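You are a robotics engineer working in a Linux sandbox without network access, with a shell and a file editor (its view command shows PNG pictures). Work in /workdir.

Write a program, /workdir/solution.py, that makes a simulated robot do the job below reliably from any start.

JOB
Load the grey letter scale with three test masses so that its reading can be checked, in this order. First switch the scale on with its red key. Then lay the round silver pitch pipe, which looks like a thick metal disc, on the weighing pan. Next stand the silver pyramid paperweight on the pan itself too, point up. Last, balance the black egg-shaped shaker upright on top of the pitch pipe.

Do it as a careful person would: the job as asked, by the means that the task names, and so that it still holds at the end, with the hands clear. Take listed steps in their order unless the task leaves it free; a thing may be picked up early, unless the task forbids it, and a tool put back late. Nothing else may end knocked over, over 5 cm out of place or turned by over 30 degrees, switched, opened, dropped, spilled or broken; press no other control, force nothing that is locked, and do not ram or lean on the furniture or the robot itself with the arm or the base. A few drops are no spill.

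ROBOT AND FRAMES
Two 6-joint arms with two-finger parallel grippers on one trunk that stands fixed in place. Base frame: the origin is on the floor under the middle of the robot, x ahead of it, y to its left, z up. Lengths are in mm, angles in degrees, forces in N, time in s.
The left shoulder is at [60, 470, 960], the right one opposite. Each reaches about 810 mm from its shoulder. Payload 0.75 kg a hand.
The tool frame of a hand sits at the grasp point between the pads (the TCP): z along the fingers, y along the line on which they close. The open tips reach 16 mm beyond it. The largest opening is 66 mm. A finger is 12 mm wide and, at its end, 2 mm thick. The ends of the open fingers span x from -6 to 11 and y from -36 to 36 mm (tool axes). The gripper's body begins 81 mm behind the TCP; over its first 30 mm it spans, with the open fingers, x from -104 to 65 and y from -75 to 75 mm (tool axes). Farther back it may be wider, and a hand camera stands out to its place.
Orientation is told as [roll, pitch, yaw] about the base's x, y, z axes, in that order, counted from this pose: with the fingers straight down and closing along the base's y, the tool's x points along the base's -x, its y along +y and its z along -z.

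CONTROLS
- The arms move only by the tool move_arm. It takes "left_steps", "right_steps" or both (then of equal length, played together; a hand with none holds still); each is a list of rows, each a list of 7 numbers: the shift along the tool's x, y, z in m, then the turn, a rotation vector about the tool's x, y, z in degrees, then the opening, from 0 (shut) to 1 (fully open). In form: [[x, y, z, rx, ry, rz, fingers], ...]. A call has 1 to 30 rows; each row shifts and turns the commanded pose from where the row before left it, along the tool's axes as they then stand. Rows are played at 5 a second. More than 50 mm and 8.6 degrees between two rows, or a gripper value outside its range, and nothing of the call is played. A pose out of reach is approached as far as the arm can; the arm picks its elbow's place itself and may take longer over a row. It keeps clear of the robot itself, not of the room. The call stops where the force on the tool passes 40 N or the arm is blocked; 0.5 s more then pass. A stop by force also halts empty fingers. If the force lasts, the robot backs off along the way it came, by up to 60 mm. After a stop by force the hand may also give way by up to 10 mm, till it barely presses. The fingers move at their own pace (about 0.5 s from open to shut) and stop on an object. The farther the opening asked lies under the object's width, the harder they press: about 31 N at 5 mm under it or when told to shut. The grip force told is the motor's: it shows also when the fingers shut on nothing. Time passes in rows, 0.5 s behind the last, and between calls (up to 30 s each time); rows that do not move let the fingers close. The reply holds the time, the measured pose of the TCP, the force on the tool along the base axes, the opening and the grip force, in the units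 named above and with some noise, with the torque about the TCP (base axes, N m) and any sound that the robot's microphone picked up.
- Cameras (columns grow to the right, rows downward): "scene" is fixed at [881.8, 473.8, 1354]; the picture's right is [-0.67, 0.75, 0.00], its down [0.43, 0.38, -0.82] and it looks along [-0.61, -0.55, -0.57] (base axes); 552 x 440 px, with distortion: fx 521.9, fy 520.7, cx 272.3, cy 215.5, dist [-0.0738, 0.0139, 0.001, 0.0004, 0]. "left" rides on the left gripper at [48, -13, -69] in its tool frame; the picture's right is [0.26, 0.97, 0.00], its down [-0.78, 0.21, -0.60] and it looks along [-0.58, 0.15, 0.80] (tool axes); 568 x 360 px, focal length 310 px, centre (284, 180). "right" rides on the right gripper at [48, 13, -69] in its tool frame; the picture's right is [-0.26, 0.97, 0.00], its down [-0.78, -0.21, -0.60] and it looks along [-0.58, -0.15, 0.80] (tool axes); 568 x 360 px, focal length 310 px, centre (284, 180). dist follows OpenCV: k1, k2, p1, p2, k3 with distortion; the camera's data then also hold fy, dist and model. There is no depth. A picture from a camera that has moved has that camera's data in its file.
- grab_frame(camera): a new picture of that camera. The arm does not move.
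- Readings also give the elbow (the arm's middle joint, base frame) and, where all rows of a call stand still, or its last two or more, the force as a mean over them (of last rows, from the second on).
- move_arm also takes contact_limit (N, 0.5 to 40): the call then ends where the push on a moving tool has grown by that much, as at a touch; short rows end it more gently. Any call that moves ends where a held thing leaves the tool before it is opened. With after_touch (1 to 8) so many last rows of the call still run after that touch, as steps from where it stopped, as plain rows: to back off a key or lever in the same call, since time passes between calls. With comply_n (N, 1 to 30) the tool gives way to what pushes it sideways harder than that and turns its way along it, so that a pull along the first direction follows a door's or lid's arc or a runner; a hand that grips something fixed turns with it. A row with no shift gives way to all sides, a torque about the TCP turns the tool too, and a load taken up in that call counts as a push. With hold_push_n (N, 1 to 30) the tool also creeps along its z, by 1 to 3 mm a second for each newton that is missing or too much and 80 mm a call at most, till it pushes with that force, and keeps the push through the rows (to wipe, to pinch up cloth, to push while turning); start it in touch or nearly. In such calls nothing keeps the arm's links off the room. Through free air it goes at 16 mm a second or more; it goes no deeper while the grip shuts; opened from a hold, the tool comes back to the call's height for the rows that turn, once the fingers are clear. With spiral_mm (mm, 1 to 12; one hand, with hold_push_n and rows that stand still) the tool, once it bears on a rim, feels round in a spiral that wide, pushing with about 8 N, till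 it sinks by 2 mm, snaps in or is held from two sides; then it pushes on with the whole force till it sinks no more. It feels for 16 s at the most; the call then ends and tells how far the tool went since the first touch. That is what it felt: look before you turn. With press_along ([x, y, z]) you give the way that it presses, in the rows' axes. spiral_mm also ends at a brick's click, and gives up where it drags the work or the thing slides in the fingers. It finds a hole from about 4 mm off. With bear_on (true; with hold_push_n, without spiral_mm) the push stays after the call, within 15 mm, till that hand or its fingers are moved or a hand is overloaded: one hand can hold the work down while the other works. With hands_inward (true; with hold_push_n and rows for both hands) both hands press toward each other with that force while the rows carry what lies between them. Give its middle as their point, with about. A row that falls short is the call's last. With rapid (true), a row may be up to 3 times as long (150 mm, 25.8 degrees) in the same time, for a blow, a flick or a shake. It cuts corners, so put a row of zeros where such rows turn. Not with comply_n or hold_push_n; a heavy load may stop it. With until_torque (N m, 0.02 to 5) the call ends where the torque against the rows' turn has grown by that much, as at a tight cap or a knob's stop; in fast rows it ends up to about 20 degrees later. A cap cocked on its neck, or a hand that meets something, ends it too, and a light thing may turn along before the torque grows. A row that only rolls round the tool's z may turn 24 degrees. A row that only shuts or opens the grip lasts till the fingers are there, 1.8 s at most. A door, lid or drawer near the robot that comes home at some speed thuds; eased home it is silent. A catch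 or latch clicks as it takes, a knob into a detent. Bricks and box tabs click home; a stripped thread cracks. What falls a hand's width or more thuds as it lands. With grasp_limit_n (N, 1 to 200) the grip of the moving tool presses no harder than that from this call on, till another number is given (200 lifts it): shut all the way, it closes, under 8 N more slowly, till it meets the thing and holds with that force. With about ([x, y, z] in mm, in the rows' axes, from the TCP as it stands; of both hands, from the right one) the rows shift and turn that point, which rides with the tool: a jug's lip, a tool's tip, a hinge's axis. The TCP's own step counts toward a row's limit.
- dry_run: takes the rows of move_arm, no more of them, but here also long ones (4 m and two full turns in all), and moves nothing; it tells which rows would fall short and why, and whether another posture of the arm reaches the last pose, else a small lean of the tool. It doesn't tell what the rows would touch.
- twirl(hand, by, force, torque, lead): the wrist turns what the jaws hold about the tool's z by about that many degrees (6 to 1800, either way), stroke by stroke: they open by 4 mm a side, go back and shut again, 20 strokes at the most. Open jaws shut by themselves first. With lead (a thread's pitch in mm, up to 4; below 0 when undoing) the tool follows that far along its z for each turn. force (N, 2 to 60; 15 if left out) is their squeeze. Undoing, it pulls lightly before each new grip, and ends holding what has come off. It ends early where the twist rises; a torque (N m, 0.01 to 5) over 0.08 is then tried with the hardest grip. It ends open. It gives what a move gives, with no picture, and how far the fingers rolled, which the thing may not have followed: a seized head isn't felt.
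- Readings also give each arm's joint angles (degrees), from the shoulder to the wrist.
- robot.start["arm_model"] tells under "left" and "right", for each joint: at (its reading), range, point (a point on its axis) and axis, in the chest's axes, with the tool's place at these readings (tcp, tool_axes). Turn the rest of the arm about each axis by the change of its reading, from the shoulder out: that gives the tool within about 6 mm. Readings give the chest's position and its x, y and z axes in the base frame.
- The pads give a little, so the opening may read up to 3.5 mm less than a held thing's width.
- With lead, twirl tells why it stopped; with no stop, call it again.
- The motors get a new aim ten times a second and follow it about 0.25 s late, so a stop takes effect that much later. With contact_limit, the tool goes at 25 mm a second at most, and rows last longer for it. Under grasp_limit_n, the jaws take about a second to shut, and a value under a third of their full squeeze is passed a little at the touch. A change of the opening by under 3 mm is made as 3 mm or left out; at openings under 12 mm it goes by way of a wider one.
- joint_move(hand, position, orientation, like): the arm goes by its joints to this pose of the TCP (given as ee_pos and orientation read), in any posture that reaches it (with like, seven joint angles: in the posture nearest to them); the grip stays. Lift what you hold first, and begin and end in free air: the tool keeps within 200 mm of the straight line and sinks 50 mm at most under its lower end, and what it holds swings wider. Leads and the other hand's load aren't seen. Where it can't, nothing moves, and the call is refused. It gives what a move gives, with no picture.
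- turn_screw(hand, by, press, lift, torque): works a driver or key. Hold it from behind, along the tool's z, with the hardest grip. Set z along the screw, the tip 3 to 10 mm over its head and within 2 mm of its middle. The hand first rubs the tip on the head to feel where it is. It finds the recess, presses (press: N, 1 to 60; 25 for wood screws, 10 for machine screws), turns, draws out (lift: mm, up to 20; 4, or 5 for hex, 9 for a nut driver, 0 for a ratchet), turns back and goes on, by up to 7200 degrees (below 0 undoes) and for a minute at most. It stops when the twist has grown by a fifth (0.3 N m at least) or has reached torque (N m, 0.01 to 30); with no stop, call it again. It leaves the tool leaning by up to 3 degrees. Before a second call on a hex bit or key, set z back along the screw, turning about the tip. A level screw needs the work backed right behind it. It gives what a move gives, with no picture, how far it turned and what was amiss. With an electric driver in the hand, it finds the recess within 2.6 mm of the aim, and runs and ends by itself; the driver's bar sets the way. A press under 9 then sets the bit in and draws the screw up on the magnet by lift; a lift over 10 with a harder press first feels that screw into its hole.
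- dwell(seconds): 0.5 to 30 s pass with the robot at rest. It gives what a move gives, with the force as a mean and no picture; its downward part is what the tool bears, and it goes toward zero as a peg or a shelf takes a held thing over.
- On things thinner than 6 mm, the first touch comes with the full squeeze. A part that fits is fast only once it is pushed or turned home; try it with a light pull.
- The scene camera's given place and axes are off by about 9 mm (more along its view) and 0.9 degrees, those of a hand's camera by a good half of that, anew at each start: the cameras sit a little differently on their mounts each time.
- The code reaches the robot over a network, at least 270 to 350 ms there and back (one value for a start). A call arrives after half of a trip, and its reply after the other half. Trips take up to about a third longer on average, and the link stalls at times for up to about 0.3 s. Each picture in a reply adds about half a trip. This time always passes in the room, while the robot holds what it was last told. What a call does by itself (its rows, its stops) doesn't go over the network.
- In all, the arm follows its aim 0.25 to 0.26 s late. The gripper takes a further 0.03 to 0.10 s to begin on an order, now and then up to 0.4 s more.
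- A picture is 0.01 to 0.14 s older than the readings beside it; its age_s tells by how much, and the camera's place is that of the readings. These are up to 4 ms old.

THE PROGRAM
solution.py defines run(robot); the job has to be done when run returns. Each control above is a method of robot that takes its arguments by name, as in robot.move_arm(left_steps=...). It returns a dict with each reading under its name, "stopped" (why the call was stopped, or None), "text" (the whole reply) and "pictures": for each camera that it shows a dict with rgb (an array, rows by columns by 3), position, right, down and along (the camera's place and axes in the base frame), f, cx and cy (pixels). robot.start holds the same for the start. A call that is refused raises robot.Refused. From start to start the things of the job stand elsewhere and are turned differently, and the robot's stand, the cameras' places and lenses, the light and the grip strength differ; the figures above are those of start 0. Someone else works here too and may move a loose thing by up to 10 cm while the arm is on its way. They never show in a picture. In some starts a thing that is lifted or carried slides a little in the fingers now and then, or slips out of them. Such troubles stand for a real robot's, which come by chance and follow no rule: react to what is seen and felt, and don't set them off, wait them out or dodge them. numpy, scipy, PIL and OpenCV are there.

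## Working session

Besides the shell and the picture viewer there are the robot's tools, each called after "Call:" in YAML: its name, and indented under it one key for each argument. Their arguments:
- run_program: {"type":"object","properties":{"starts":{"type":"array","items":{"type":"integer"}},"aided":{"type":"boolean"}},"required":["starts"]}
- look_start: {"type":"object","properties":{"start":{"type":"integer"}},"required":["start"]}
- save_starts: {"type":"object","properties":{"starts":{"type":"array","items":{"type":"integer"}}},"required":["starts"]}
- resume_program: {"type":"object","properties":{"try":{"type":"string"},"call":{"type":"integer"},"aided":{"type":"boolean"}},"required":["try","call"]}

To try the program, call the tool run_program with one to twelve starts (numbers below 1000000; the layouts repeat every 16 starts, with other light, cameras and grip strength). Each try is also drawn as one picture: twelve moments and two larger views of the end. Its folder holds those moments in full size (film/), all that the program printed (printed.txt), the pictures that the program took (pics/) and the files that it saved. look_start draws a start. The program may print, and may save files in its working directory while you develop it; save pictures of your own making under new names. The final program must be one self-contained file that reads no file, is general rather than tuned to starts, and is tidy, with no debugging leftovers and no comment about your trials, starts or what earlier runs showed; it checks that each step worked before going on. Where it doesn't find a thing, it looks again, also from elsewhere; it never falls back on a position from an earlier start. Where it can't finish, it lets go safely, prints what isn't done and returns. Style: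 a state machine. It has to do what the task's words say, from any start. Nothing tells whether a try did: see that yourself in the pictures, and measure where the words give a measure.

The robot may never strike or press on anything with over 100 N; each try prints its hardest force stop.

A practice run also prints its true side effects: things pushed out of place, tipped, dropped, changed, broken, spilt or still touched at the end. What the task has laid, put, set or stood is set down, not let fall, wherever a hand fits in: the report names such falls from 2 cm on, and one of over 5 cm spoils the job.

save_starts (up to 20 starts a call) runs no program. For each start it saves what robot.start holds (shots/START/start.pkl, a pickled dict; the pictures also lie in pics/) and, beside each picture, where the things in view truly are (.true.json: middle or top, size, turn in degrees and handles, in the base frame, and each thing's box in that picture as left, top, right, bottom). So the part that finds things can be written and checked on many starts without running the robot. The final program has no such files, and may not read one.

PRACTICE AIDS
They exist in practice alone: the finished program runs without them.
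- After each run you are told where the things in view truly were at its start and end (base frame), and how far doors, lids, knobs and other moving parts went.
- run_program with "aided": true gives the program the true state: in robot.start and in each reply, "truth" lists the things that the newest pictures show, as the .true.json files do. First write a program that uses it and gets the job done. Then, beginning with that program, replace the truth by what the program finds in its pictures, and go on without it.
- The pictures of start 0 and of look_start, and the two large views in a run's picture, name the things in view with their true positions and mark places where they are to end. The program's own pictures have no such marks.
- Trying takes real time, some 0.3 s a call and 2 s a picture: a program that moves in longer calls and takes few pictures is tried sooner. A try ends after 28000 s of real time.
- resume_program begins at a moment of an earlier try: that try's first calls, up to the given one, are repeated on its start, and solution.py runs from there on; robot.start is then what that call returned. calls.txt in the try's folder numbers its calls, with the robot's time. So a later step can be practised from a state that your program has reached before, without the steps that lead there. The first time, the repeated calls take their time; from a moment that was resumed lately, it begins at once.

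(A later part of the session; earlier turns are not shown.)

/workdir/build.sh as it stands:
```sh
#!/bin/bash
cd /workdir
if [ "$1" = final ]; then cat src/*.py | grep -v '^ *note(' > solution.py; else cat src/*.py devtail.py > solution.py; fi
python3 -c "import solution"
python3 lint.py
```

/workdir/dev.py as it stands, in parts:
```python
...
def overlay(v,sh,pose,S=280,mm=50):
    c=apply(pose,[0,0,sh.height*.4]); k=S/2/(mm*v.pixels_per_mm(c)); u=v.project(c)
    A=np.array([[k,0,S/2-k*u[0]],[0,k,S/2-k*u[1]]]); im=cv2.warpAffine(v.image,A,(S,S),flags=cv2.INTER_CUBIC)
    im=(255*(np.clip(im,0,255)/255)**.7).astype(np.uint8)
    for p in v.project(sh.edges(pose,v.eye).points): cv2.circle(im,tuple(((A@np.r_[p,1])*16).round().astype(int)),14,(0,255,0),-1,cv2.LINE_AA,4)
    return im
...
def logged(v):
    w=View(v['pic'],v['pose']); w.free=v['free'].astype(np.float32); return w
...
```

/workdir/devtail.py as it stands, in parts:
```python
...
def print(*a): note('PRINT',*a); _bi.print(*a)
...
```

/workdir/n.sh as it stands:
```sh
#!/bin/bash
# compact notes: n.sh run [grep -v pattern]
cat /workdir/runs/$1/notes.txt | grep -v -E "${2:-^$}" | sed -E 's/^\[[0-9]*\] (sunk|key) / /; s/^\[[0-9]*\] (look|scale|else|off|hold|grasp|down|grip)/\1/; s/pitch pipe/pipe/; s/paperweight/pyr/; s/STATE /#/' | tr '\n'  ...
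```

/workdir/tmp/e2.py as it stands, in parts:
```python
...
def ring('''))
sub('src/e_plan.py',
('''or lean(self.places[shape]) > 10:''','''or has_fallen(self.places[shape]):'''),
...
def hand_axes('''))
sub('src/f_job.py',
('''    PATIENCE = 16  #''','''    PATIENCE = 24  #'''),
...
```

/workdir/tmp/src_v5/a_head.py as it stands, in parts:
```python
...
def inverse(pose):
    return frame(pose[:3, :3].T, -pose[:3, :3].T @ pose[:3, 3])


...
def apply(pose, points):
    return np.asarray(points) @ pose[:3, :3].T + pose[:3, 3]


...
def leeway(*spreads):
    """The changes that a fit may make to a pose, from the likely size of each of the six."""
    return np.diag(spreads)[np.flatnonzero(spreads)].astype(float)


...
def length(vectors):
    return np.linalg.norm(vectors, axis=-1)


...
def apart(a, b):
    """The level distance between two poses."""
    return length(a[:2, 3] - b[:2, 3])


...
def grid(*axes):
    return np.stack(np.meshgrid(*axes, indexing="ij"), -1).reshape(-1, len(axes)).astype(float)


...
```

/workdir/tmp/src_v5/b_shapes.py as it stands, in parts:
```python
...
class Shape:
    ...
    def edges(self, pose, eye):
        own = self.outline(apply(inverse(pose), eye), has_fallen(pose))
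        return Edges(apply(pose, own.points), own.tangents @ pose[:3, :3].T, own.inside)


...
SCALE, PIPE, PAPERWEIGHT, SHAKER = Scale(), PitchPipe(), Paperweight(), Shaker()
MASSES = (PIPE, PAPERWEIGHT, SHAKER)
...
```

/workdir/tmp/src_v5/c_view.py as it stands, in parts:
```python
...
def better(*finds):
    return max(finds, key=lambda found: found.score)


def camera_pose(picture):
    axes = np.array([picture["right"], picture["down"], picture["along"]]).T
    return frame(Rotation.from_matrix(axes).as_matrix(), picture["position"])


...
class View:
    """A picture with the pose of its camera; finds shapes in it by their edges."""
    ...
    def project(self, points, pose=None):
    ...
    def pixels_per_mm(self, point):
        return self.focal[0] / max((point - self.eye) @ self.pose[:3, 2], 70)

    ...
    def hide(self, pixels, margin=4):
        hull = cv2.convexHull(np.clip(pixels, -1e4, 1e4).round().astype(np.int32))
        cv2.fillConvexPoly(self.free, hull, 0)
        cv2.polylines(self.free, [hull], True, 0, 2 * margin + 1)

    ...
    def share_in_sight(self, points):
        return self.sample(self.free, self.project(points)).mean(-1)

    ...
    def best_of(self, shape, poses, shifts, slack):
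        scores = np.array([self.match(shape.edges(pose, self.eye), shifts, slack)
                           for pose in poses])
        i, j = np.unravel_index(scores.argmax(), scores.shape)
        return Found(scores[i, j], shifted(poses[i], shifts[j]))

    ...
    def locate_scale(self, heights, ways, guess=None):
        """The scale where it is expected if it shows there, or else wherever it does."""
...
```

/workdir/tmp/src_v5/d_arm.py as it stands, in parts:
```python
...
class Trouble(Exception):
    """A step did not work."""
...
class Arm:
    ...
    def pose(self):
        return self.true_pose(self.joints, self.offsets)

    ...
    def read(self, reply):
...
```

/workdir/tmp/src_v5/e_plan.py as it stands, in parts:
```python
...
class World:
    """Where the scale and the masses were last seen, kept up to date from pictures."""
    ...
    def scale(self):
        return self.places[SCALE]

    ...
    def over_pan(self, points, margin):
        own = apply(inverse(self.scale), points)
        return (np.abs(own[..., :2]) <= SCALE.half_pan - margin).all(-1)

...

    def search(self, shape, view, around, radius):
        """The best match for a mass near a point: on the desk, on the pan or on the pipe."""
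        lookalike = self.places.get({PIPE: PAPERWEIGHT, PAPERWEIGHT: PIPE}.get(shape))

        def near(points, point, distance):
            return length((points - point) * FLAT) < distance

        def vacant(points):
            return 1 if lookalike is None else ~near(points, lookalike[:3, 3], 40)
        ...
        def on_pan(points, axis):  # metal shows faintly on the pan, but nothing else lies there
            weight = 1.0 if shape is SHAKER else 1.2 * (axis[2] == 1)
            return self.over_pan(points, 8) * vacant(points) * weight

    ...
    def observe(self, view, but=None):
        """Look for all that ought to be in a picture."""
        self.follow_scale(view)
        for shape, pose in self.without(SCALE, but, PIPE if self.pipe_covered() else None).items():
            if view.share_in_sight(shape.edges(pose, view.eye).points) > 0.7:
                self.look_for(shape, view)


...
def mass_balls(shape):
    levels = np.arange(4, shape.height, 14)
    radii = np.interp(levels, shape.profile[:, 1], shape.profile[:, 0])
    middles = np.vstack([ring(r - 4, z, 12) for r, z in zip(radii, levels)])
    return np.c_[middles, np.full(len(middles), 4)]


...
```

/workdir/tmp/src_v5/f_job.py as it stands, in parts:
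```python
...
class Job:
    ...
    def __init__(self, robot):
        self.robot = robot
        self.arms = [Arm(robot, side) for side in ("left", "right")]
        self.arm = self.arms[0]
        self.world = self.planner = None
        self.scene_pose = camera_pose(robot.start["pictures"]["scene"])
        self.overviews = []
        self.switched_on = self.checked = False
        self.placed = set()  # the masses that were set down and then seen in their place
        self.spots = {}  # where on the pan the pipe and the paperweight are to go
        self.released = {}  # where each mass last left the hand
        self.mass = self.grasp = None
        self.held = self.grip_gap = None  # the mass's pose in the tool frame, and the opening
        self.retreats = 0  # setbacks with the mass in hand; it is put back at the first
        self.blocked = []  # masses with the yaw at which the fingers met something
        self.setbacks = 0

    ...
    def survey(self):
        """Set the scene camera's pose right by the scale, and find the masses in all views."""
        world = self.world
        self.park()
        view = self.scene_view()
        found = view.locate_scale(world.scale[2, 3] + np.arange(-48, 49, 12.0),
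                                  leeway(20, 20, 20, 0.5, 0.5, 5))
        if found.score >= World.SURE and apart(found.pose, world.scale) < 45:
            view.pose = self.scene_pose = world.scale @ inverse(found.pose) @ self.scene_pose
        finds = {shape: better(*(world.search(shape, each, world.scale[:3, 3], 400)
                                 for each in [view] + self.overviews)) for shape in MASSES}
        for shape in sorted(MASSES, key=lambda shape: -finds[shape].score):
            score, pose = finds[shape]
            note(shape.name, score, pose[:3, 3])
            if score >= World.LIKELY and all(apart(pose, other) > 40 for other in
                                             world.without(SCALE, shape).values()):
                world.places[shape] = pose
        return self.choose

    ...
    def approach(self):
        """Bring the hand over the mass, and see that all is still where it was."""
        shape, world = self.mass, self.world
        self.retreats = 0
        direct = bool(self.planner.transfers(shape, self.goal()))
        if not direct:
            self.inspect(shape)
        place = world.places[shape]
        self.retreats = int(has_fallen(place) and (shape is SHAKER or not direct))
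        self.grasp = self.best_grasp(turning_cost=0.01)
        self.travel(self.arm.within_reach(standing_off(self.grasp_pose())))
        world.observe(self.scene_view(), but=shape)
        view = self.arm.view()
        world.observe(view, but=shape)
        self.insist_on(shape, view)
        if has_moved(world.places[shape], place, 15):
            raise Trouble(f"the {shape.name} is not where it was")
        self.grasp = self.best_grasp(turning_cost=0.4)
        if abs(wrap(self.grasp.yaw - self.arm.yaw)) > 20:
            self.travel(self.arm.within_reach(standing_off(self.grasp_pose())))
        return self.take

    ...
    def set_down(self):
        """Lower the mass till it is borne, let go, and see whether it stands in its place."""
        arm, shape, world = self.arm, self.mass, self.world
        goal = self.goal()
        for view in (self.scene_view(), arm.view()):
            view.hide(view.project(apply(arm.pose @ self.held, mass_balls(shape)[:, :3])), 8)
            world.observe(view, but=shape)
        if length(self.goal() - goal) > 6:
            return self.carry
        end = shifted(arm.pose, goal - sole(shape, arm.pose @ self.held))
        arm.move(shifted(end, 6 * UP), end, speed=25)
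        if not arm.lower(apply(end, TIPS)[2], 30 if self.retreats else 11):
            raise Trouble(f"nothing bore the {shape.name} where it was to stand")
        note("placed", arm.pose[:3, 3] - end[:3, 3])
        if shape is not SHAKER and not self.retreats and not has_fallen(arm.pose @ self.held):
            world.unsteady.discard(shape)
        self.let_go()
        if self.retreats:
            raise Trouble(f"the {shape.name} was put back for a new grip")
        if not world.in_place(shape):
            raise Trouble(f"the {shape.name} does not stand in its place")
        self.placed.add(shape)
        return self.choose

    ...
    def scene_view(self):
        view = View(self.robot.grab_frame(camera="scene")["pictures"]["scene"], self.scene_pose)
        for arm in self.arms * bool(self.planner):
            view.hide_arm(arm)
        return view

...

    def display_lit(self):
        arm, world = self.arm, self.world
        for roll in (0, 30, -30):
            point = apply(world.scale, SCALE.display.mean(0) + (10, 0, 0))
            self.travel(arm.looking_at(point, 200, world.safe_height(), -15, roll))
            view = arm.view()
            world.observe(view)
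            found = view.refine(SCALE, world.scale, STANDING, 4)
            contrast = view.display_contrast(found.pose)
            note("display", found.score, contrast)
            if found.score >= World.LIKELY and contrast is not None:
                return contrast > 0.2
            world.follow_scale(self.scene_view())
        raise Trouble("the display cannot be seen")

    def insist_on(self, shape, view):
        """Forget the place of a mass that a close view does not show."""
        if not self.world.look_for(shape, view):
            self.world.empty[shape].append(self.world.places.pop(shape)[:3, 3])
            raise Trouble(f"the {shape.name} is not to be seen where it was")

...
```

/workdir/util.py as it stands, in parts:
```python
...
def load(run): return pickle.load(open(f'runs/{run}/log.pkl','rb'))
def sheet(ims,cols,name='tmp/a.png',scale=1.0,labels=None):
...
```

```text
truly, parts that move: letter scale power key slides from 0 (shut) to 3 (open) mm: -0 at the start, -0 to 2.5 on the way, -0 at the end; letter scale pan slides from -1 (shut) to 6 (open) mm: -0 at the start, -0 to 3.1 on the way, 0.8 at the end; letter scale tare key slides from 0 (shut) to 3 (open) mm: -0 at the start, -0 to -0 on the way, -0 at the end; internet router pairing key slides from 0 (shut) to 3 (open) mm: -0 at the start, -0 to -0 on the way, -0 at the end; internet router power switch turns from 0 (shut) to 24 (open) degrees: 24 at the start, 24 to 24 on the way, 24 at the end; internet router right aerial turns from 0 (shut) to 80 (open) degrees: 0 at the start, 0 to 0 on the way, 0 at the end; internet router left aerial turns from 0 (shut) to 80 (open) degrees: 0 at the start, 0 to 0 on the way, 0 at the end; work room light switch turns from 0 (shut) to 24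 (open) degrees: 24 at the start, 24 to 24 on the way, 24 at the end
The scale is on and loaded.

start 85: the program ran to its end; ended at 224 s after 139 calls; force stops 0; side effects: none; picture: runs/031_start85/film.png
truly, at the start (base frame, mm): letter scale power key middle [399.0, 153.0, 829.0], slid to -0.0 (shut 0.0, open 3.0); pitch pipe middle [318.0, 87.0, 813.0], turned 60.0 degrees; letter scale weighing pan top [493.0, 113.0, 838.0], turned -133.0 degrees; pyramid paperweight middle [547.0, 245.0, 841.0], turned -125.0 degrees; tall hand shaker middle [472.0, 322.0, 839.0], turned -134.0 degrees; letter scale tare key middle [380.0, 132.0, 829.0], slid to -0.0 (shut 0.0, open 3.0); letter scale pan middle [493.0, 113.0, 836.0], slid to -0.0 (shut -1.0, open 6.0); letter scale middle [474.0, 130.0, 816.0], turned -133.0 degrees; internet router pairing key middle [625.0, -26.0, 839.0], slid to -0.0 (shut 0.0, open 3.0); certificate middle [631.0, 339.0, 805.0], its own corners [[607.0, 466.0, 805.0], [504.0, 359.0, 805.0], [656.0, 213.0, 806.0], [758.0, 320.0, 805.0]], 100% lying open; letter scale cord middle [603.0, -135.0, 821.0]; internet router power switch middle [649.0, -49.0, 842.0], turned to 24.0 degrees (shut 0.0, open 24.0); internet router right aerial middle [693.0, -111.0, 887.0], turned to 0.0 degrees (shut 0.0, open 80.0); letter scale plug middle [686.0, -236.0, 935.0], turned -133.0 degrees; internet router middle [705.0, -5.0, 821.0], turned -133.0 degrees; outgoing letter middle [726.0, 498.0, 808.0], turned 139.0 degrees
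truly, at the end (base frame, mm): letter scale power key middle [399.0, 153.0, 829.0], slid to -0.0 (shut 0.0, open 3.0); pitch pipe middle [449.0, 97.0, 845.0], turned 120.0 degrees; letter scale weighing pan top [493.0, 113.0, 837.0], turned -133.0 degrees; pyramid paperweight middle [505.0, 158.0, 873.0], turned -175.0 degrees; tall hand shaker middle [450.0, 97.0, 887.0], turned -155.0 degrees; letter scale tare key middle [380.0, 132.0, 829.0], slid to -0.0 (shut 0.0, open 3.0); paper shredder plug middle [453.0, -483.0, 865.0], turned -133.0 degrees; paper shredder power switch middle [157.0, -286.0, 690.0], turned to -0.0 degrees (shut 0.0, open 24.0); paper shredder start key middle [205.0, -235.0, 687.0], slid to -0.0 (shut 0.0, open 3.0); letter scale middle [474.0, 130.0, 816.0], turned -133.0 degrees; paper shredder feed lid middle [358.0, -297.0, 691.0], turned to -0.0 degrees (shut 0.0, open 95.0)
truly, parts that move: letter scale power key slides from 0 (shut) to 3 (open) mm: -0 at the start, -0 to 2.6 on the way, -0 at the end; letter scale tare key slides from 0 (shut) to 3 (open) mm: -0 at the start, -0 to -0 on the way, -0 at the end; letter scale pan slides from -1 (shut) to 6 (open) mm: -0 at the start, -0 to 3 on the way, 0.8 at the end; internet router pairing key slides from 0 (shut) to 3 (open) mm: -0 at the start, -0 to -0 on the way, -0 at the end; internet router power switch turns from 0 (shut) to 24 (open) degrees: 24 at the start, 24 to 24 on the way, 24 at the end; internet router right aerial turns from 0 (shut) to 80 (open) degrees: 0 at the start, 0 to 0 on the way, 0 at the end; paper shredder start key slides from 0 (shut) to 3 (open) mm: -0 at the start, -0 to -0 on the way, -0 at the end; paper shredder feed lid turns from 0 (shut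) to 95 (open) degrees: -0 at the start, -0 to -0 on the way, -0 at the end
The scale is on and loaded.

start 86: the program ran to its end; ended at 235 s after 147 calls; force stops 0; side effects: none; picture: runs/031_start86/film.png
truly, at the start (base frame, mm): letter scale power key middle [470.0, 47.0, 821.0], slid to -0.0 (shut 0.0, open 3.0); pitch pipe middle [318.0, 20.0, 805.0], turned -138.0 degrees; letter scale weighing pan top [560.0, 1.0, 830.0], turned -137.0 degrees; pyramid paperweight middle [655.0, 94.0, 833.0], turned -133.0 degrees; tall hand shaker middle [492.0, 180.0, 832.0], turned -106.0 degrees; letter scale tare key middle [449.0, 28.0, 821.0], slid to -0.0 (shut 0.0, open 3.0); letter scale pan middle [560.0, 1.0, 828.0], slid to -0.0 (shut -1.0, open 6.0); letter scale middle [543.0, 20.0, 808.0], turned -137.0 degrees; internet router pairing key middle [684.0, -146.0, 831.0], slid to -0.0 (shut 0.0, open 3.0); letter scale cord middle [656.0, -253.0, 814.0]; internet router power switch middle [707.0, -170.0, 834.0], turned to 24.0 degrees (shut 0.0, open 24.0); paper shredder start key middle [252.0, -328.0, 679.0], slid to -0.0 (shut 0.0, open 3.0)
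truly, at the end (base frame, mm): letter scale power key middle [470.0, 47.0, 821.0], slid to -0.0 (shut 0.0, open 3.0); pitch pipe middle [515.0, -12.0, 838.0], turned -148.0 degrees; letter scale weighing pan top [560.0, 1.0, 830.0], turned -137.0 degrees; pyramid paperweight middle [577.0, 49.0, 866.0], turned -144.0 degrees; tall hand shaker middle [519.0, -13.0, 880.0], turned -96.0 degrees; paper shredder start key middle [252.0, -328.0, 679.0], slid to -0.0 (shut 0.0, open 3.0); paper shredder power switch middle [201.0, -376.0, 682.0], turned to -0.0 degrees (shut 0.0, open 24.0)
truly, parts that move: letter scale power key slides from 0 (shut) to 3 (open) mm: -0 at the start, -0 to 1.9 on the way, -0 at the end; letter scale tare key slides from 0 (shut) to 3 (open) mm: -0 at the start, -0 to -0 on the way, -0 at the end; letter scale pan slides from -1 (shut) to 6 (open) mm: -0 at the start, -0 to 2 on the way, 0.8 at the end; internet router pairing key slides from 0 (shut) to 3 (open) mm: -0 at the start, -0 to -0 on the way, -0 at the end; internet router power switch turns from 0 (shut) to 24 (open) degrees: 24 at the start, 24 to 24 on the way, 24 at the end; paper shredder start key slides from 0 (shut) to 3 (open) mm: -0 at the start, -0 to -0 on the way, -0 at the end; paper shredder power switch turns from 0 (shut) to 24 (open) degrees: -0 at the start, -0 to -0 on the way, -0 at the end; counter right top drawer slides from 0 (shut) to 360 (open) mm: 0 at the start, 0 to 0 on the way, 0 at the end
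The scale is on and loaded.
```

View /workdir/runs/031_start82/film.png

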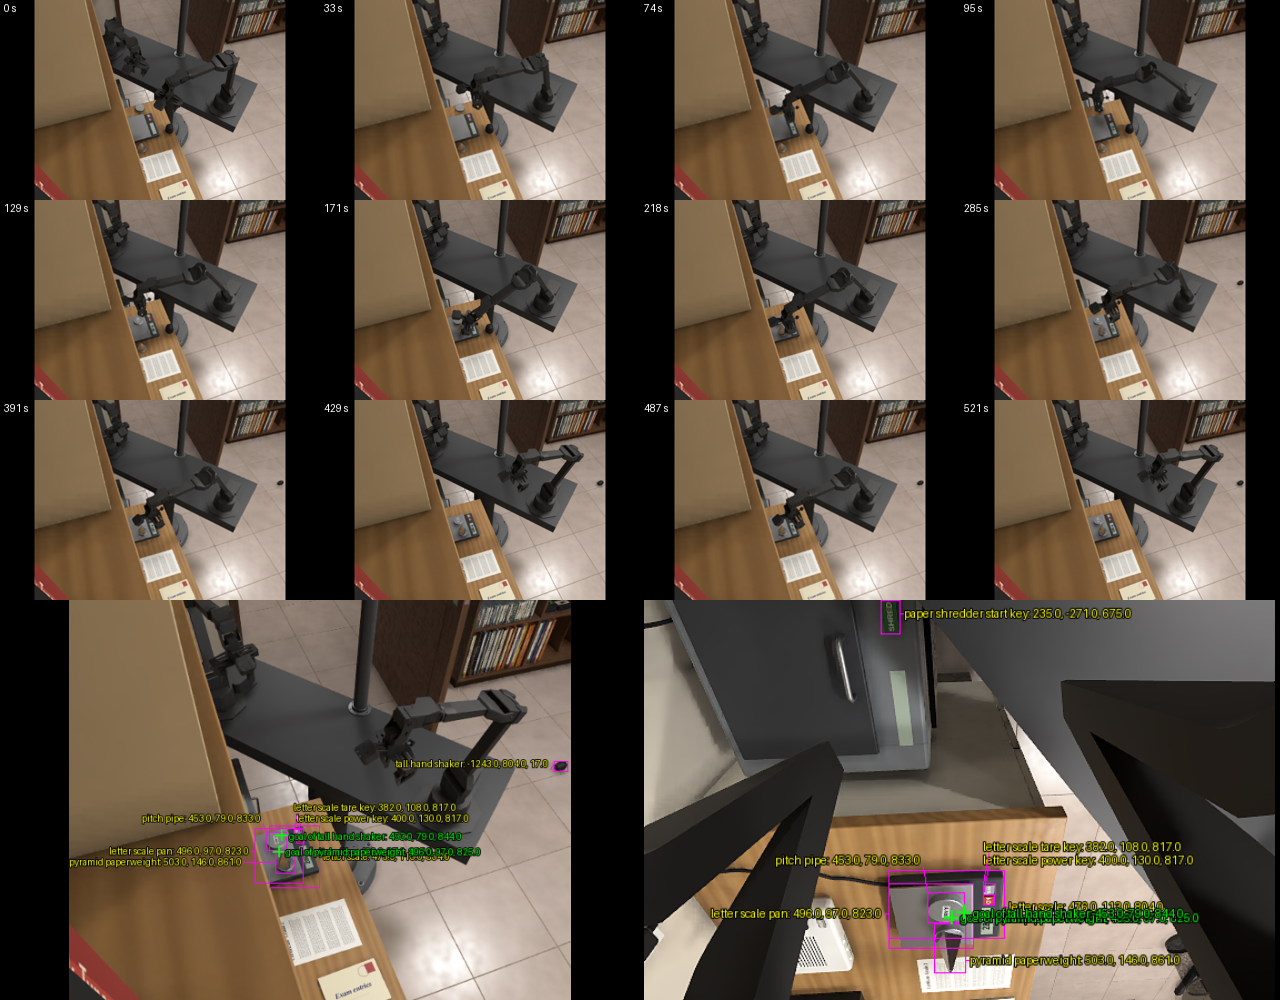

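```bash
cd /workdir && cp solution.py tmp/final_v5.py; ls runs/031_start82/pics | grep png | sed 's/.png//; s/_left/L/; s/_scene/S/' | tr '\n' ' '; echo; sed -n 100,150p runs/031_start82/calls.txt | sed 's/ s move_arm/m/; s/ s grab_frame/g/' | tr '\n' ';'
```

```text
000L 000_right 000S 006S 008L 012L 016L 020L 023L 025L 028L 030L 033S 036L 038L 051L 054S 055L 057L 063L 067L 070L 072L 074L 077L 078S 079L 089L 091S 092L 094L 096L 105L 108L 110L 113L 115L 117L 119L 122L 123S 124L 133L 135L 138S 139L 141L 143L 147L 149L 151L 153L 155L 158L 159S 160L 172L 176S 178L 180L 183L 185L 187S 189L 192L 194L 196L 199L 201L 203L 206L 208L 211S 213L 215L 217L 220L 222L 225S 227L 229L 231L 233L 236L 239S 241L 243L 245L 247L 250L 253S 255L 257L 259L 261L 264L 267S 269L 271L 273L 275L 277L 281S 283L 285L 287L 289L 291L 
100 170.3g;101 170.9g;102 171.4g;103 173.7m;104 175.4m;105 177.1m;106 178.1m;107 180.1m;108 183.2m;109 184.6m;110 185.0g;111 188.2m;112 188.5g;113 192.5m;114 192.9g;115 193.9g;116 196.4m;117 196.8g;118 198.8m;119 199.1g;120 201.8m;121 203.6m;122 204.2g;123 206.7m;124 207.0g;125 208.9m;126 209.3g;127 211.6m;128 212.0g;129 214.3m;130 214.6g;131 216.9m;132 217.3g;133 217.8g;134 218.4g;135 220.8m;136 222.4m;137 224.1m;138 225.7m;139 227.4m;140 229.0m;141 230.2m;142 232.1m;143 235.0m;144 236.5m;145 236.8g;146 240.2m;147 243.9m;148 244.5g;149 249.4m;150 249.8g;
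```

```bash
cd /workdir && cat > pics.py <<'E'
# usage: pics.py run name...
import sys,numpy as np,cv2
from PIL import Image
from util import *
ims=[]
for n in sys.argv[2:]:
    im=np.array(Image.open(f'runs/{sys.argv[1]}/pics/{n}.png').convert('RGB'))
    ims.append(255*(cv2.resize(im,(568,360))/255.)**.6)
sheet(ims,3,scale=.8,labels=sys.argv[2:])
E
python3 pics.py 031_start82 143_left 147_left 149_left 151_left 153_left 155_left 158_left 160_left 172_left
```

```text
(no output)
```

View /workdir/tmp/a.png

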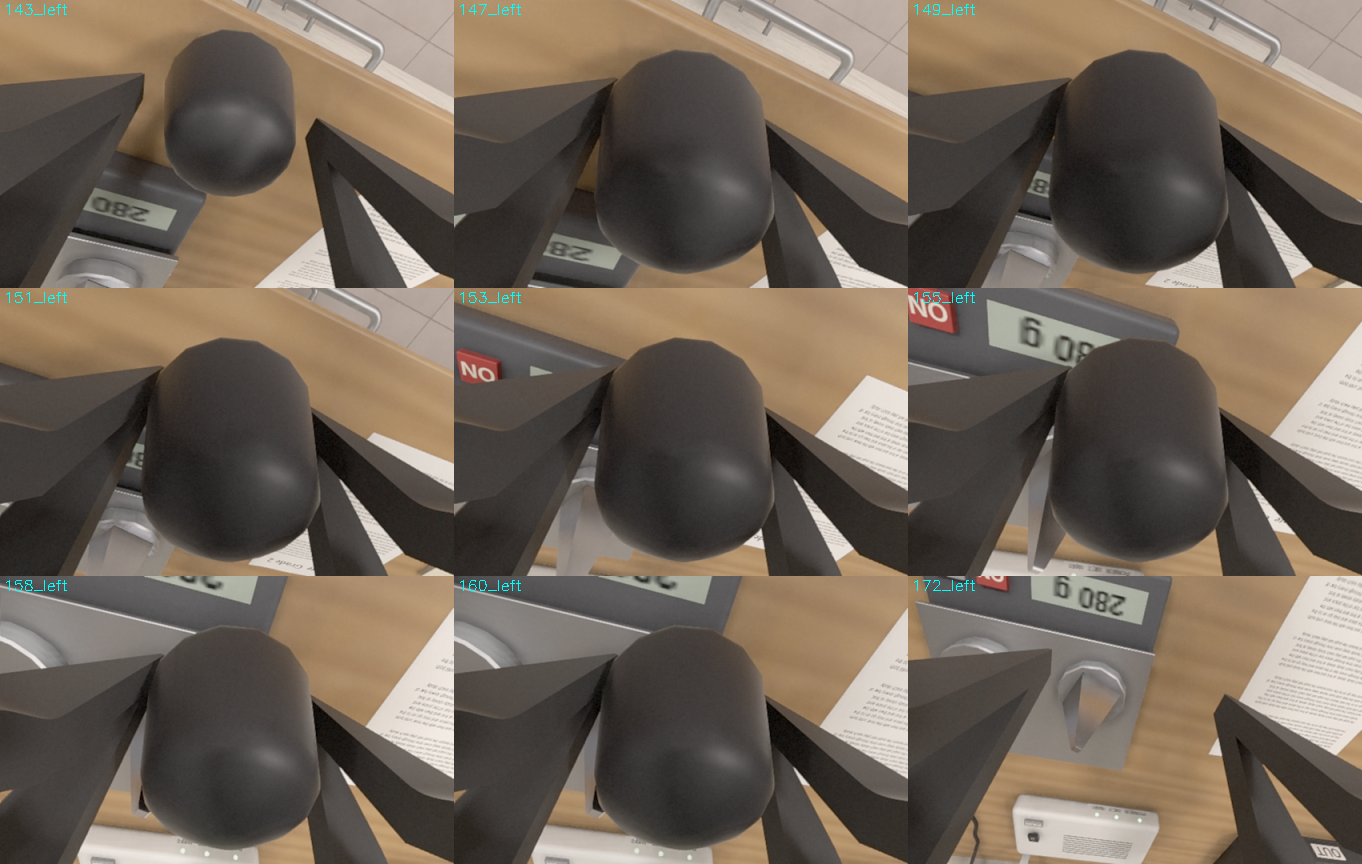

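```bash
cd /workdir && python3 pics.py 031_start82 089_left 124_left 133_left 135_left 138_scene 139_left && ./build.sh
```

```text
name trouble 1270
name trouble 1269
unused set()
long [] lines 1690
```

View /workdir/tmp/a.png

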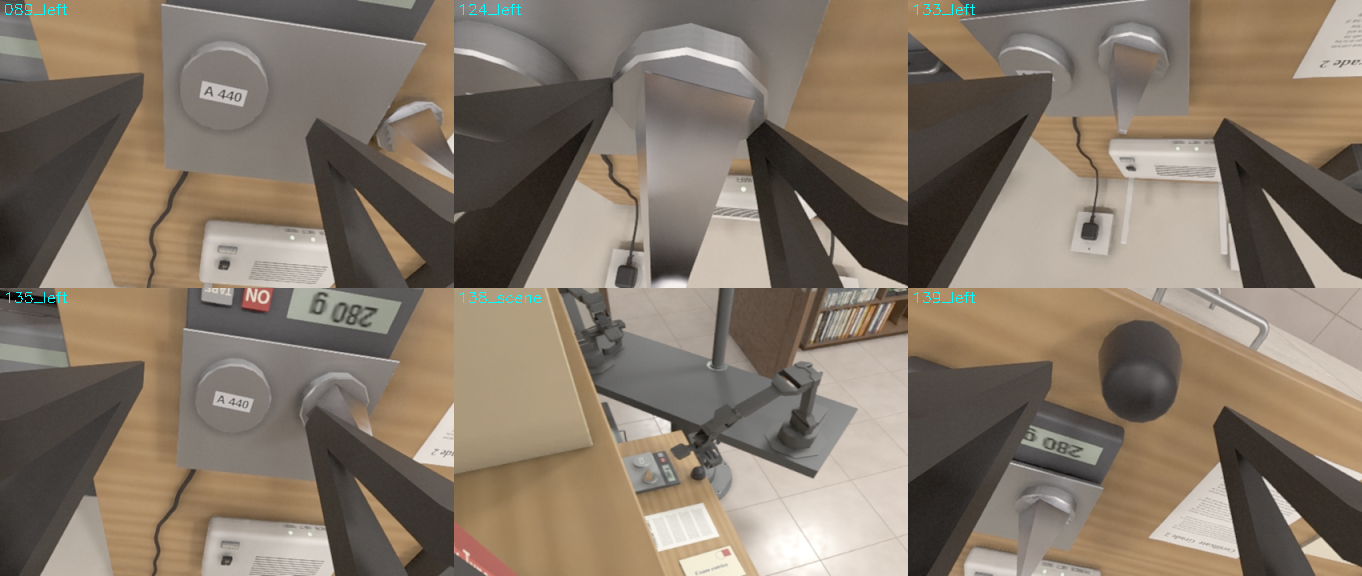

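Call:
run_program:
  starts: [82]
  aided: true

```text
start 82: the program ran to its end; ended at 927 s after 587 calls; force stops 0; side effects: none; picture: runs/032_start82/film.png
truly, at the start (base frame, mm): letter scale power key middle [400.0, 130.0, 817.0], slid to -0.0 (shut 0.0, open 3.0); pitch pipe middle [350.0, 20.0, 801.0], turned 36.0 degrees; letter scale weighing pan top [496.0, 97.0, 826.0], turned -129.0 degrees; pyramid paperweight middle [584.0, 194.0, 829.0], turned -48.0 degrees; tall hand shaker middle [395.0, 268.0, 827.0], turned 170.0 degrees; letter scale tare key middle [382.0, 108.0, 817.0], slid to -0.0 (shut 0.0, open 3.0); letter scale pan middle [496.0, 97.0, 824.0], slid to -0.0 (shut -1.0, open 6.0); letter scale middle [476.0, 113.0, 804.0], turned -129.0 degrees; certificate middle [617.0, 334.0, 793.0], its own corners [[583.0, 458.0, 793.0], [489.0, 344.0, 793.0], [651.0, 210.0, 794.0], [745.0, 324.0, 793.0]], 100% lying open; internet router pairing key middle [638.0, -32.0, 827.0], slid to -0.0 (shut 0.0, open 3.0); letter scale cord middle [625.0, -142.0, 809.0]; internet router power switch middle [664.0, -53.0, 830.0], turned to 24.0 degrees (shut 0.0, open 24.0); counter right top drawer middle [562.0, 230.0, 613.0], slid to 0.0 (shut 0.0, open 360.0)
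truly, at the end (base frame, mm): letter scale power key middle [400.0, 130.0, 817.0], slid to -0.0 (shut 0.0, open 3.0); pitch pipe middle [453.0, 79.0, 833.0], turned 46.0 degrees; letter scale weighing pan top [495.0, 97.0, 825.0], turned -129.0 degrees; pyramid paperweight middle [523.0, 121.0, 861.0], turned -27.0 degrees; tall hand shaker middle [391.0, 266.0, 827.0], turned 178.0 degrees; letter scale tare key middle [382.0, 108.0, 817.0], slid to -0.0 (shut 0.0, open 3.0); letter scale middle [476.0, 113.0, 804.0], turned -129.0 degrees; paper shredder start key middle [235.0, -271.0, 675.0], slid to -0.0 (shut 0.0, open 3.0); letter scale pan middle [495.0, 97.0, 823.0], slid to 0.7 (shut -1.0, open 6.0)
truly, parts that move: letter scale power key slides from 0 (shut) to 3 (open) mm: -0 at the start, -0 to 3 on the way, -0 at the end; letter scale tare key slides from 0 (shut) to 3 (open) mm: -0 at the start, -0 to -0 on the way, -0 at the end; letter scale pan slides from -1 (shut) to 6 (open) mm: -0 at the start, -0 to 1.8 on the way, 0.7 at the end; internet router pairing key slides from 0 (shut) to 3 (open) mm: -0 at the start, -0 to -0 on the way, -0 at the end; internet router power switch turns from 0 (shut) to 24 (open) degrees: 24 at the start, 24 to 24 on the way, 24 at the end; counter right top drawer slides from 0 (shut) to 360 (open) mm: 0 at the start, 0 to 0 on the way, 0 at the end; paper shredder power switch turns from 0 (shut) to 24 (open) degrees: -0 at the start, -0 to -0 on the way, -0 at the end; paper shredder start key slides from 0 (shut) to 3 (open) mm: -0 at the start, -0 to -0 on the way, -0 at the end
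Setback: the shaker is not where it was
Setback: the pitch pipe is not to be seen where it was
Setback: the pitch pipe is not to be seen where it was
Setback: nothing bore the shaker where it was to stand
Setback: the shaker was put back for a new grip
Setback: the pitch pipe is not to be seen where it was
Setback: nothing bore the shaker where it was to stand
Setback: the shaker was put back for a new grip
Setback: the pitch pipe is not to be seen where it was
Setback: nothing bore the shaker where it was to stand
Setback: the shaker was put back for a new grip
Setback: the pitch pipe is not to be seen where it was
Setback: nothing bore the shaker where it was to stand
Setback: the shaker was put back for a new grip
Setback: the pitch pipe is not to be seen where it was
Setback: nothing bore the shaker where it was to stand
Setback: the shaker was put back for a new grip
Setback: the pitch pipe is not to be seen where it was
Setback: nothing bore the shaker where it was to stand
Setback: the shaker was put back for a new grip
Setback: the pitch pipe is not to be seen where it was
Setback: nothing bore the shaker where it was to stand
Setback: the shaker was put back for a new grip
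Setback: the pitch pipe is not to be seen where it was
Not done: the pitch pipe is not on the pan; the shaker is not on the pitch pipe; the last look has not confirmed the load
```

```bash
cd /workdir && ./n.sh 032_start82 'sunk|hold|key ' | cut -c1-3800
```

```text
[1] #make_room;[5] #find_scale;[15] #calibrate;scale 0.94;scale 0.96;scale 0.96;scale 0.98;scale 0.98;[25] calib [-0. 0.4 -0.4 -2.2 -2.2 -0.8 -0.7 -0.1 0.5] 0.12 [-0.5 -0.6 1.7];[25] #survey;[27] shaker 0.95 [416.1 262.3 791.4];[27] pipe 0.84 [364.6 25.4 791.8];[27] pyr 0.80 [599.6 203.7 791.4];[27] #choose;[27] #switch_on;[29] display 0.98 0.02;[36] TEXT ['heard: click'];[36] pressed [-0.9 -0. -2.5];[41] display 0.98 1.04;[41] #choose;[41] #approach;grasp pipe [3 -56 0 0];look S shaker 0.98 [0 0 0];look S pyr 0.82 [4 -15 0];look H pipe 0.99 [0 0 -1];grasp pipe [3 -56 0 0];[44] #take;look H pipe 0.96 [0 0 0];off 0.19;down [-0.9 -0.6 -1.5];grip 58.50 0.94 [-2.2 -1. 0.5];[51] #carry;[62] #set_down;look S shaker 0.99 [0 0 0];look S pyr 0.83 [4 -15 0];[68] placed [0.2 0.3 -1.4];look H pipe 0.90 [0 0 -1];[72] #choose;[72] #approach;grasp pyr [39 -91 27 0];look S pipe 0.53 [6 -14 1];else 0.57 [54.4 -2.8 0.7];look H pyr 0.92 [-3 -5 0];grasp pyr [40 -92 27 0];[75] #take;look H pyr 0.89 [0 1 0];off 0.26;look H pyr 0.89 [0 1 1];off 0.55;down [1. -1.2 -1.1];grip 53.60 0.89 [1.7 0.1 0.6];[86] #carry;[95] #set_down;[101] placed [-0. -0.7 0.1];look H pyr 0.93 [1 -2 -1];[105] #choose;look H pipe 0.92 [-1 0 0];[107] #approach;grasp shaker [12 -30 3 0];look S pipe 0.56 [9 -15 0];else 0.77 [41.2 109.2 0.5];look S pyr 0.85 [8 -9 1];look H pipe 0.53 [-12 -13 -1];else 0.53 [50.7 -114.4 -0.4];look H pyr 0.79 [3 0 0];look H shaker 0.98 [-10 12 1];[110] PRINT Setback: the shaker is not where it was;[110] #recover;[111] #choose;[111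] #approach;grasp pipe [98 -62 0 0];look S shaker 0.91 [10 -12 -1];look H pyr 0.85 [1 -1 -2];look H pipe 0.38 [7 -10 0];else 0.44 [71.4 119.2 -33.3];[114] PRINT Setback: the pipe is not to be seen where it was;[114] #recover;[115] #choose;[115] #seek;[117] seek 0.78 [504. 190. 824.5];[117] #choose;[117] #approach;grasp pipe [103 -57 0 0];look S shaker 0.92 [10 -12 -1];look H pyr 0.50 [11 -14 3];else 0.94 [18.7 -21.5 1.6];look H pipe 0.30 [13 -5 0];else 0.39 [73.9 123. -33.3];[120] PRINT Setback: the pipe is not to be seen where it was;[120] #recover;[121] #choose;[121] #seek;[123] seek 0.68 [503.2 193.1 824.5];[125] seek 0.83 [465.3 85.2 824.5];[125] #choose;look H pipe 0.93 [0 0 0];[127] #approach;grasp shaker [12 -30 3 0];look S pyr 0.74 [9 -10 1];look S pipe 0.53 [9 -10 0];else 0.74 [40.6 108.9 0.4];look H pyr 0.96 [3 -1 1];look H pipe 0.28 [10 -18 0];else 0.64 [33.3 -113.2 0.1];look H shaker 0.99 [0 0 0];grasp shaker [9 -30 0 0];[130] #take;look H shaker 0.97 [0 0 0];off 0.46;look H shaker 0.89 [0 0 1];off 0.62;down [-1. 0.2 -0.2];grip 52.10 0.76 [-0.4 -0.2 -0.3];[137] #carry;[148] #set_down;[156] PRINT Setback: nothing bore the shaker where it was to stand;[156] #recover;[156] #carry;[172] #set_down;look S pyr 0.68 [11 -9 1];else 0.63 [-10.8 -50.7 1. ];look S pipe 0.62 [-4 0 0];else 0.61 [25.5 -110.1 -0. ];[178] placed [0. -0.5 0.7];look H shaker 0.99 [0 0 1];[182] PRINT Setback: the shaker was put back for a new grip;[182] #recover;[183] #choose;[183] #approach;grasp pipe [5 -32 0 0];look H pyr 0.89 [-5 5 3];look H pipe 0.29 [14 -4 0];else 0.40 [58.6 123.4 -32.9];[186] PRINT Setback: the pipe is not to be seen where it was;[186] #recover;[187] #choose;[187] #seek;[189] seek 0.67 [503.3 193. 824.5];[191] seek 0.85 [466. 85.1 824.5];[191] #choose;look H pipe 0.94 [0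 0 0];[193] #approach;grasp shaker [13 -30 3 0];look S pyr 0.71 [13 -15 -2];look S pipe 0.54 [9 -10 1];else 0.73 [40.5 108.2 0.5];look H pyr 0.86 [8 -6 -2];look H pipe 0.28 [1 6 0];else 0.64 [50.3 -125.8 -0. ];look H shaker 0.99 [0 0 0];grasp shaker [9 -30 0 0];[196] #take;look H shaker 0.96 [0 0 0];off 0.27;look H shaker 0.89 [0 0 0];off 0.19;down [-2.1 0.6 -1.5];grip 51.70 0.77 [-0.4 -0.2 -0.5];[203] #carry;[214] #set_down;[222] PRINT Setback: nothing bore the 
```

```bash
cd /workdir && cat > tmp/k6.py <<'E'
from dev import *
import builtins,os
builtins.note=lambda *a:None
runs=sorted(os.path.basename(os.path.dirname(p)) for p in glob.glob('runs/02[1579]*/log.pkl')+glob.glob('runs/03[02]*/log.pkl'))
for run in runs:
    d=load(run); S=[v for v in d['views'] if 'dist' in v['pic']]
    sv=[v for v in S if 'survey' in v['by']][0]; sc=sv['places']['letter scale']
    v=View(sv['pic'],camera_pose(sv['pic'])); v.free=sv['free'].astype(np.float32)
    f=v.locate_scale(sc[2,3]+np.arange(-48,49,12.),leeway(20,20,20,.5,.5,5))
    o=[]
    for vv in S:
        if vv['call']>sv['call'] and len(o)<8:
            g=logged(vv).locate_scale([sc[2,3]],leeway(5,5,0,0,0,3),sc); c=apply(sc,SCALE.pan)
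            o.append('%.2f/%.0f'%(g.score,length(apply(g.pose,SCALE.pan)-c).max()))
    print(run[4:],'%.2f'%f.score,(f.pose[:3,3]-sc[:3,3]).round(),'ppm %.2f'%v.pixels_per_mm(sc[:3,3]),*o)
    if run=='032_start82': sheet([overlay(v,SCALE,f.pose,500,170),overlay(v,SCALE,sc,500,170)],2)
E
OMP_NUM_THREADS=1 python3 - < tmp/k6.py; grep -h -A1 "look S" runs/02[1579]*/notes.txt runs/030*/notes.txt | grep -B1 -E "else (0\.[789]|1\.)" | grep -v "^--" | paste - - | head -20
```

```text
start36 0.93 [ 12.  12. -19.] ppm 0.35 0.94/0 0.96/0 0.94/1 0.95/1 0.94/1 0.92/1
start37 0.96 [-24.   2.   4.] ppm 0.66 0.96/0 0.98/0 0.36/0 0.40/1 0.98/1 0.98/1
start38 0.96 [-10.  -2.  -7.] ppm 0.67 0.95/0 0.96/0 0.35/593 0.36/594 0.95/1 0.96/1
start39 0.96 [-11. -11.  -2.] ppm 0.56 0.96/0 1.00/1 0.95/0 0.96/0 0.96/0 0.96/0 0.96/0 0.95/0
start40 0.97 [-16. -18.   3.] ppm 0.66 0.97/0 0.96/0 0.98/0 0.43/584 0.76/1 0.31/588 0.98/2
start41 0.97 [  8. -12.   7.] ppm 0.48 0.97/0 0.96/0 0.98/0 0.98/1 0.29/1283 0.34/5 0.69/1 0.98/1
start42 0.97 [ -4. -15.   8.] ppm 0.66 0.96/0 0.96/0 0.96/1 0.39/0 0.33/2 0.71/1 0.97/1
start43 0.96 [17.  1.  9.] ppm 0.60 0.96/0 0.97/0 0.95/0 0.96/0 0.95/0 0.96/0
start44 0.98 [-37.  12.   3.] ppm 0.48 0.97/0 0.98/0 0.99/1 0.98/0 0.98/0 0.62/1 0.98/1
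start45 0.98 [ 2.  1. -0.] ppm 0.62 0.97/0 0.99/0 0.95/0 0.36/477 0.97/0 0.98/1
start46 0.96 [12.  6.  3.] ppm 0.62 0.95/0 0.97/0 0.43/0 0.34/527 0.97/1 0.98/1
start47 0.96 [-4. 11.  9.] ppm 0.70 0.96/0 0.98/0 0.52/0 0.79/1 0.57/1 0.37/601 0.96/4 0.97/4
start48 0.97 [-23.  -8.  14.] ppm 0.64 0.96/0 0.98/0 0.48/0 0.33/375 0.97/0 0.98/0
start49 0.98 [ 1.  3. 19.] ppm 0.54 0.97/0 0.97/0 0.97/0 0.99/0 0.50/1 0.20/0 0.10/1 0.98/0
start50 0.97 [-31.  10.  -1.] ppm 0.50 0.97/0 0.97/0 0.98/0 0.86/1 0.97/1 0.97/1
start51 0.96 [ -6. -24.   2.] ppm 0.62 0.96/0 0.96/0 0.97/0 0.94/0 0.97/1 0.87/1 0.97/1
start52 0.96 [ -2.  -0. -11.] ppm 0.53 0.96/0 0.97/0 0.94/0 0.97/0 0.95/0 0.94/0
start53 0.96 [ 3. -4. 20.] ppm 0.61 0.96/0 0.98/0 0.28/1 0.34/1 0.86/1 0.98/1
start54 0.96 [-20.  -4. -11.] ppm 0.46 0.97/0 0.97/1 0.95/0 0.39/1231 0.96/0 0.99/1
start55 0.94 [  2.  16. -10.] ppm 0.43 0.93/0 0.94/0 0.92/0 0.95/1 0.91/1 0.91/0 0.94/1 0.94/1
start55 0.94 [  2.  15. -10.] ppm 0.43 0.93/0 0.95/0 0.92/0 0.94/1 0.94/0 0.91/1
start56 0.97 [ -9. -14.  -3.] ppm 0.66 0.97/0 0.94/0 0.97/0 0.43/0 0.79/1 0.47/1 0.97/1
start57 0.96 [15. 10.  4.] ppm 0.68 0.97/0 0.97/0 0.97/0 0.39/557 0.61/1 0.95/1 0.97/1
start58 0.97 [-12. -12.   2.] ppm 0.59 0.98/0 1.00/0 0.46/1 0.76/1 0.97/0 0.98/0
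start59 0.94 [ 1. -6. 10.] ppm 0.67 0.93/0 0.97/0 0.95/0 0.97/0 0.77/1 0.92/1
start60 0.94 [-7. 22. -1.] ppm 0.59 0.95/0 0.96/0 0.96/0 0.97/0 0.93/1 0.96/1 0.42/405 0.92/1
start61 0.95 [ 9.  3. 16.] ppm 0.64 0.93/0 0.97/0 0.19/255 0.71/1 0.98/1 0.97/0
start62 0.96 [-20.  11. -11.] ppm 0.48 0.95/0 0.97/0 0.33/0 0.38/1420 0.95/1 0.96/1
start68 0.93 [ -5. -25.  -4.] ppm 0.54 0.95/0 0.96/1 0.93/0 0.94/0 0.93/0 0.90/0
start66 0.97 [-24.   8.  -4.] ppm 0.49 0.97/0 0.98/1 0.69/0 0.28/458 0.97/0 0.99/1
start68 0.93 [ -5. -26.  -4.] ppm 0.54 0.95/0 0.96/0 0.93/1 0.94/0 0.93/1 0.91/0
start70 0.97 [-18.  -3.  13.] ppm 0.57 0.98/0 0.98/0 1.00/0 0.97/0 0.44/0 0.97/0 0.99/0
start82 0.40 [265. 369.  78.] ppm 0.36 0.76/16 0.33/9 0.41/9 0.33/438 0.40/9 0.46/8 0.39/9 0.48/8
[99] look S pitch pipe 0.70 [-1 -1  0]	[99] else 0.70 [-1.1 -0.7  0.2]
[65] look S shaker 0.70 [-2  2  0]	[65] else 0.70 [-2.4  2.2 -0.3]
[100] look S shaker 0.70 [-2  2  0]	[100] else 0.70 [-2.4  2.2 -0.2]
```

View /workdir/tmp/a.png

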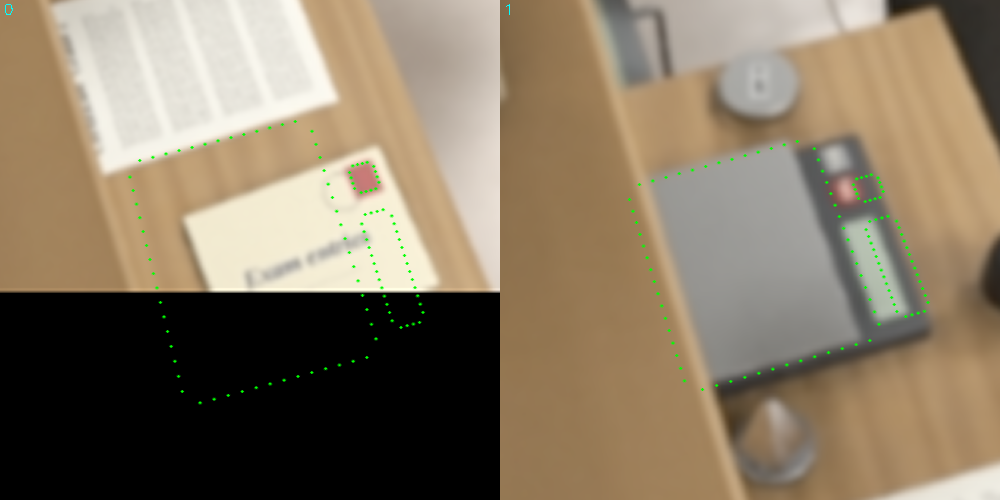

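```bash
cd /workdir && cat > tmp/e.py <<'E'
def sub(p,old,new):
    s=open(p).read(); assert s.count(old)==1,(p,old); open(p,'w').write(s.replace(old,new))
J='src/f_job.py'; P='src/e_plan.py'
sub(J,'''        self.overviews = []
''','''        self.scene_aligned = False  # whether that pose was set right by the scale
        self.overviews = []
''')
sub(J,'''        found = view.locate_scale(world.scale[2, 3] + np.arange(-48, 49, 12.0),
                                  leeway(20, 20, 20, 0.5, 0.5, 5))
        if found.score >= World.SURE and apart(found.pose, world.scale) < 45:
            view.pose = self.scene_pose = world.scale @ inverse(found.pose) @ self.scene_pose
        finds = {shape: better(*(world.search(shape, each, world.scale[:3, 3], 400)
                                 for each in [view] + self.overviews)) for shape in MASSES}
''','''        guess = view.best_of(SCALE, [world.scale], grid(*[range(-54, 55, 3)] * 2, [0]), 5).pose
        found = view.locate_scale([world.scale[2, 3]], leeway(20, 20, 20, 0.5, 0.5, 5), guess)
        self.scene_aligned = found.score >= World.SURE and apart(found.pose, world.scale) < 55
        if self.scene_aligned:
            view.pose = self.scene_pose = world.scale @ inverse(found.pose) @ self.scene_pose
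            self.overviews.append(view)
        finds = {shape: better(*(world.search(shape, each, world.scale[:3, 3], 400)
                                 for each in self.overviews)) for shape in MASSES}
''')
sub(J,'''        world.observe(self.scene_view(), but=shape)
        view = self.arm.view()
        world.observe(view, but=shape)
        self.insist_on(shape, view)
''','''        self.insist_on(shape, self.look_round())
''')
sub(J,'''        for view in (self.scene_view(), arm.view()):
            view.hide(view.project(apply(arm.pose @ self.held, mass_balls(shape)[:, :3])), 8)
            world.observe(view, but=shape)
''','''        self.look_round()
''')
sub(J,'''    def display_lit(self):''','''    def look_round(self):
        """Follow the things that are not being handled, and return the hand's view."""
        arm, loaded = self.arm, self.loaded
        views = [self.scene_view(), arm.view()] if self.scene_aligned else [arm.view()]
        for view in views:
            if self.held is not None:
                in_hand = apply(arm.pose @ self.held, mass_balls(self.mass)[:, :3])
                view.hide(view.project(in_hand), 8)
            self.world.observe(view, but=self.mass)
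        if loaded - self.loaded:
            raise Trouble("the load on the pan has moved")
        return views[-1]

    def display_lit(self):''')
sub(P,'''    def search(self, shape, view, around, radius):''','''    def shows_pan(self, view):
        """Whether a picture is near enough to tell metal things from the pan under them."""
        return view.pixels_per_mm(self.scale[:3, 3]) > 0.8

    def search(self, shape, view, around, radius):''')
sub(P,'''1.2 * (axis[2] == 1)
''','''1.2 * (axis[2] == 1 and self.shows_pan(view))
''')
sub(P,'''            if view.share_in_sight(shape.edges(pose, view.eye).points) > 0.7:
''','''            distinct = self.shows_pan(view) or not self.over_pan(pose[:3, 3], 0)
            if distinct and view.share_in_sight(shape.edges(pose, view.eye).points) > 0.7:
''')
E
python3 tmp/e.py && ./build.sh && cat > tmp/k7.py <<'E'
from dev import *
import builtins,os
from PIL import Image
builtins.note=lambda *a:None
# key colour and scene resolution over all starts run
rows=[]
seen=set()
for p in sorted(glob.glob('runs/0[23]*/pics/006_scene.json')):
    s=p.split('/')[1][4:]
    if s in seen: continue
    seen.add(s)
    pic=json.load(open(p)); pic['rgb']=np.array(Image.open(p[:-4]+'png').convert('RGB')); v=View(pic,camera_pose(pic))
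    f=v.locate_scale(np.arange(660,960,8.),leeway(20,20,20,2,2,5))
    if f.score<.7:
        print(s,'MISSED'); sc=load('032_start82')['scale']
        if s!='start82': continue
        g=v.best_of(SCALE,[sc],grid(*[range(-54,55,3)]*2,[0]),5).pose; f=v.locate_scale([sc[2,3]],leeway(20,20,20,.5,.5,5),g); print(f.score,f.pose[:3,3]-sc[:3,3])
    u=v.project(apply(f.pose,SCALE.key)).round().astype(int); c=np.log(v.image+8)[u[1]-9:u[1]+10,u[0]-9:u[0]+10]
    rg,gb=c[...,0]-c[...,1],c[...,1]-c[...,2]; i=np.unravel_index((rg-gb).argmax(),rg.shape)
    rows.append((int(((rg>.5)&(gb<.4)).sum()),int(((rg-.7*gb>.22)&(gb<.4)).sum()),s,round(rg[i],2),round(gb[i],2),round(v.pixels_per_mm(f.pose[:3,3]),2)))
print(len(rows),max(r[5] for r in rows))
for r in sorted(rows)[:8]: print(*r)
E
OMP_NUM_THREADS=1 python3 - < tmp/k7.py
```

```text
name trouble 1276
name trouble 1275
unused set()
long [] lines 1706
start82 MISSED
0.7688437695962009 [14.21 -8.38  9.32]
58 0.77
2 65 start82 0.52 0.07 0.37
11 46 start83 0.55 0.08 0.32
20 72 start84 0.74 0.12 0.35
24 64 start36 0.78 0.11 0.35
33 110 start54 0.71 0.02 0.45
39 101 start77 0.69 0.06 0.51
40 91 start7 0.72 0.11 0.41
40 114 start80 0.67 0.03 0.49
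```

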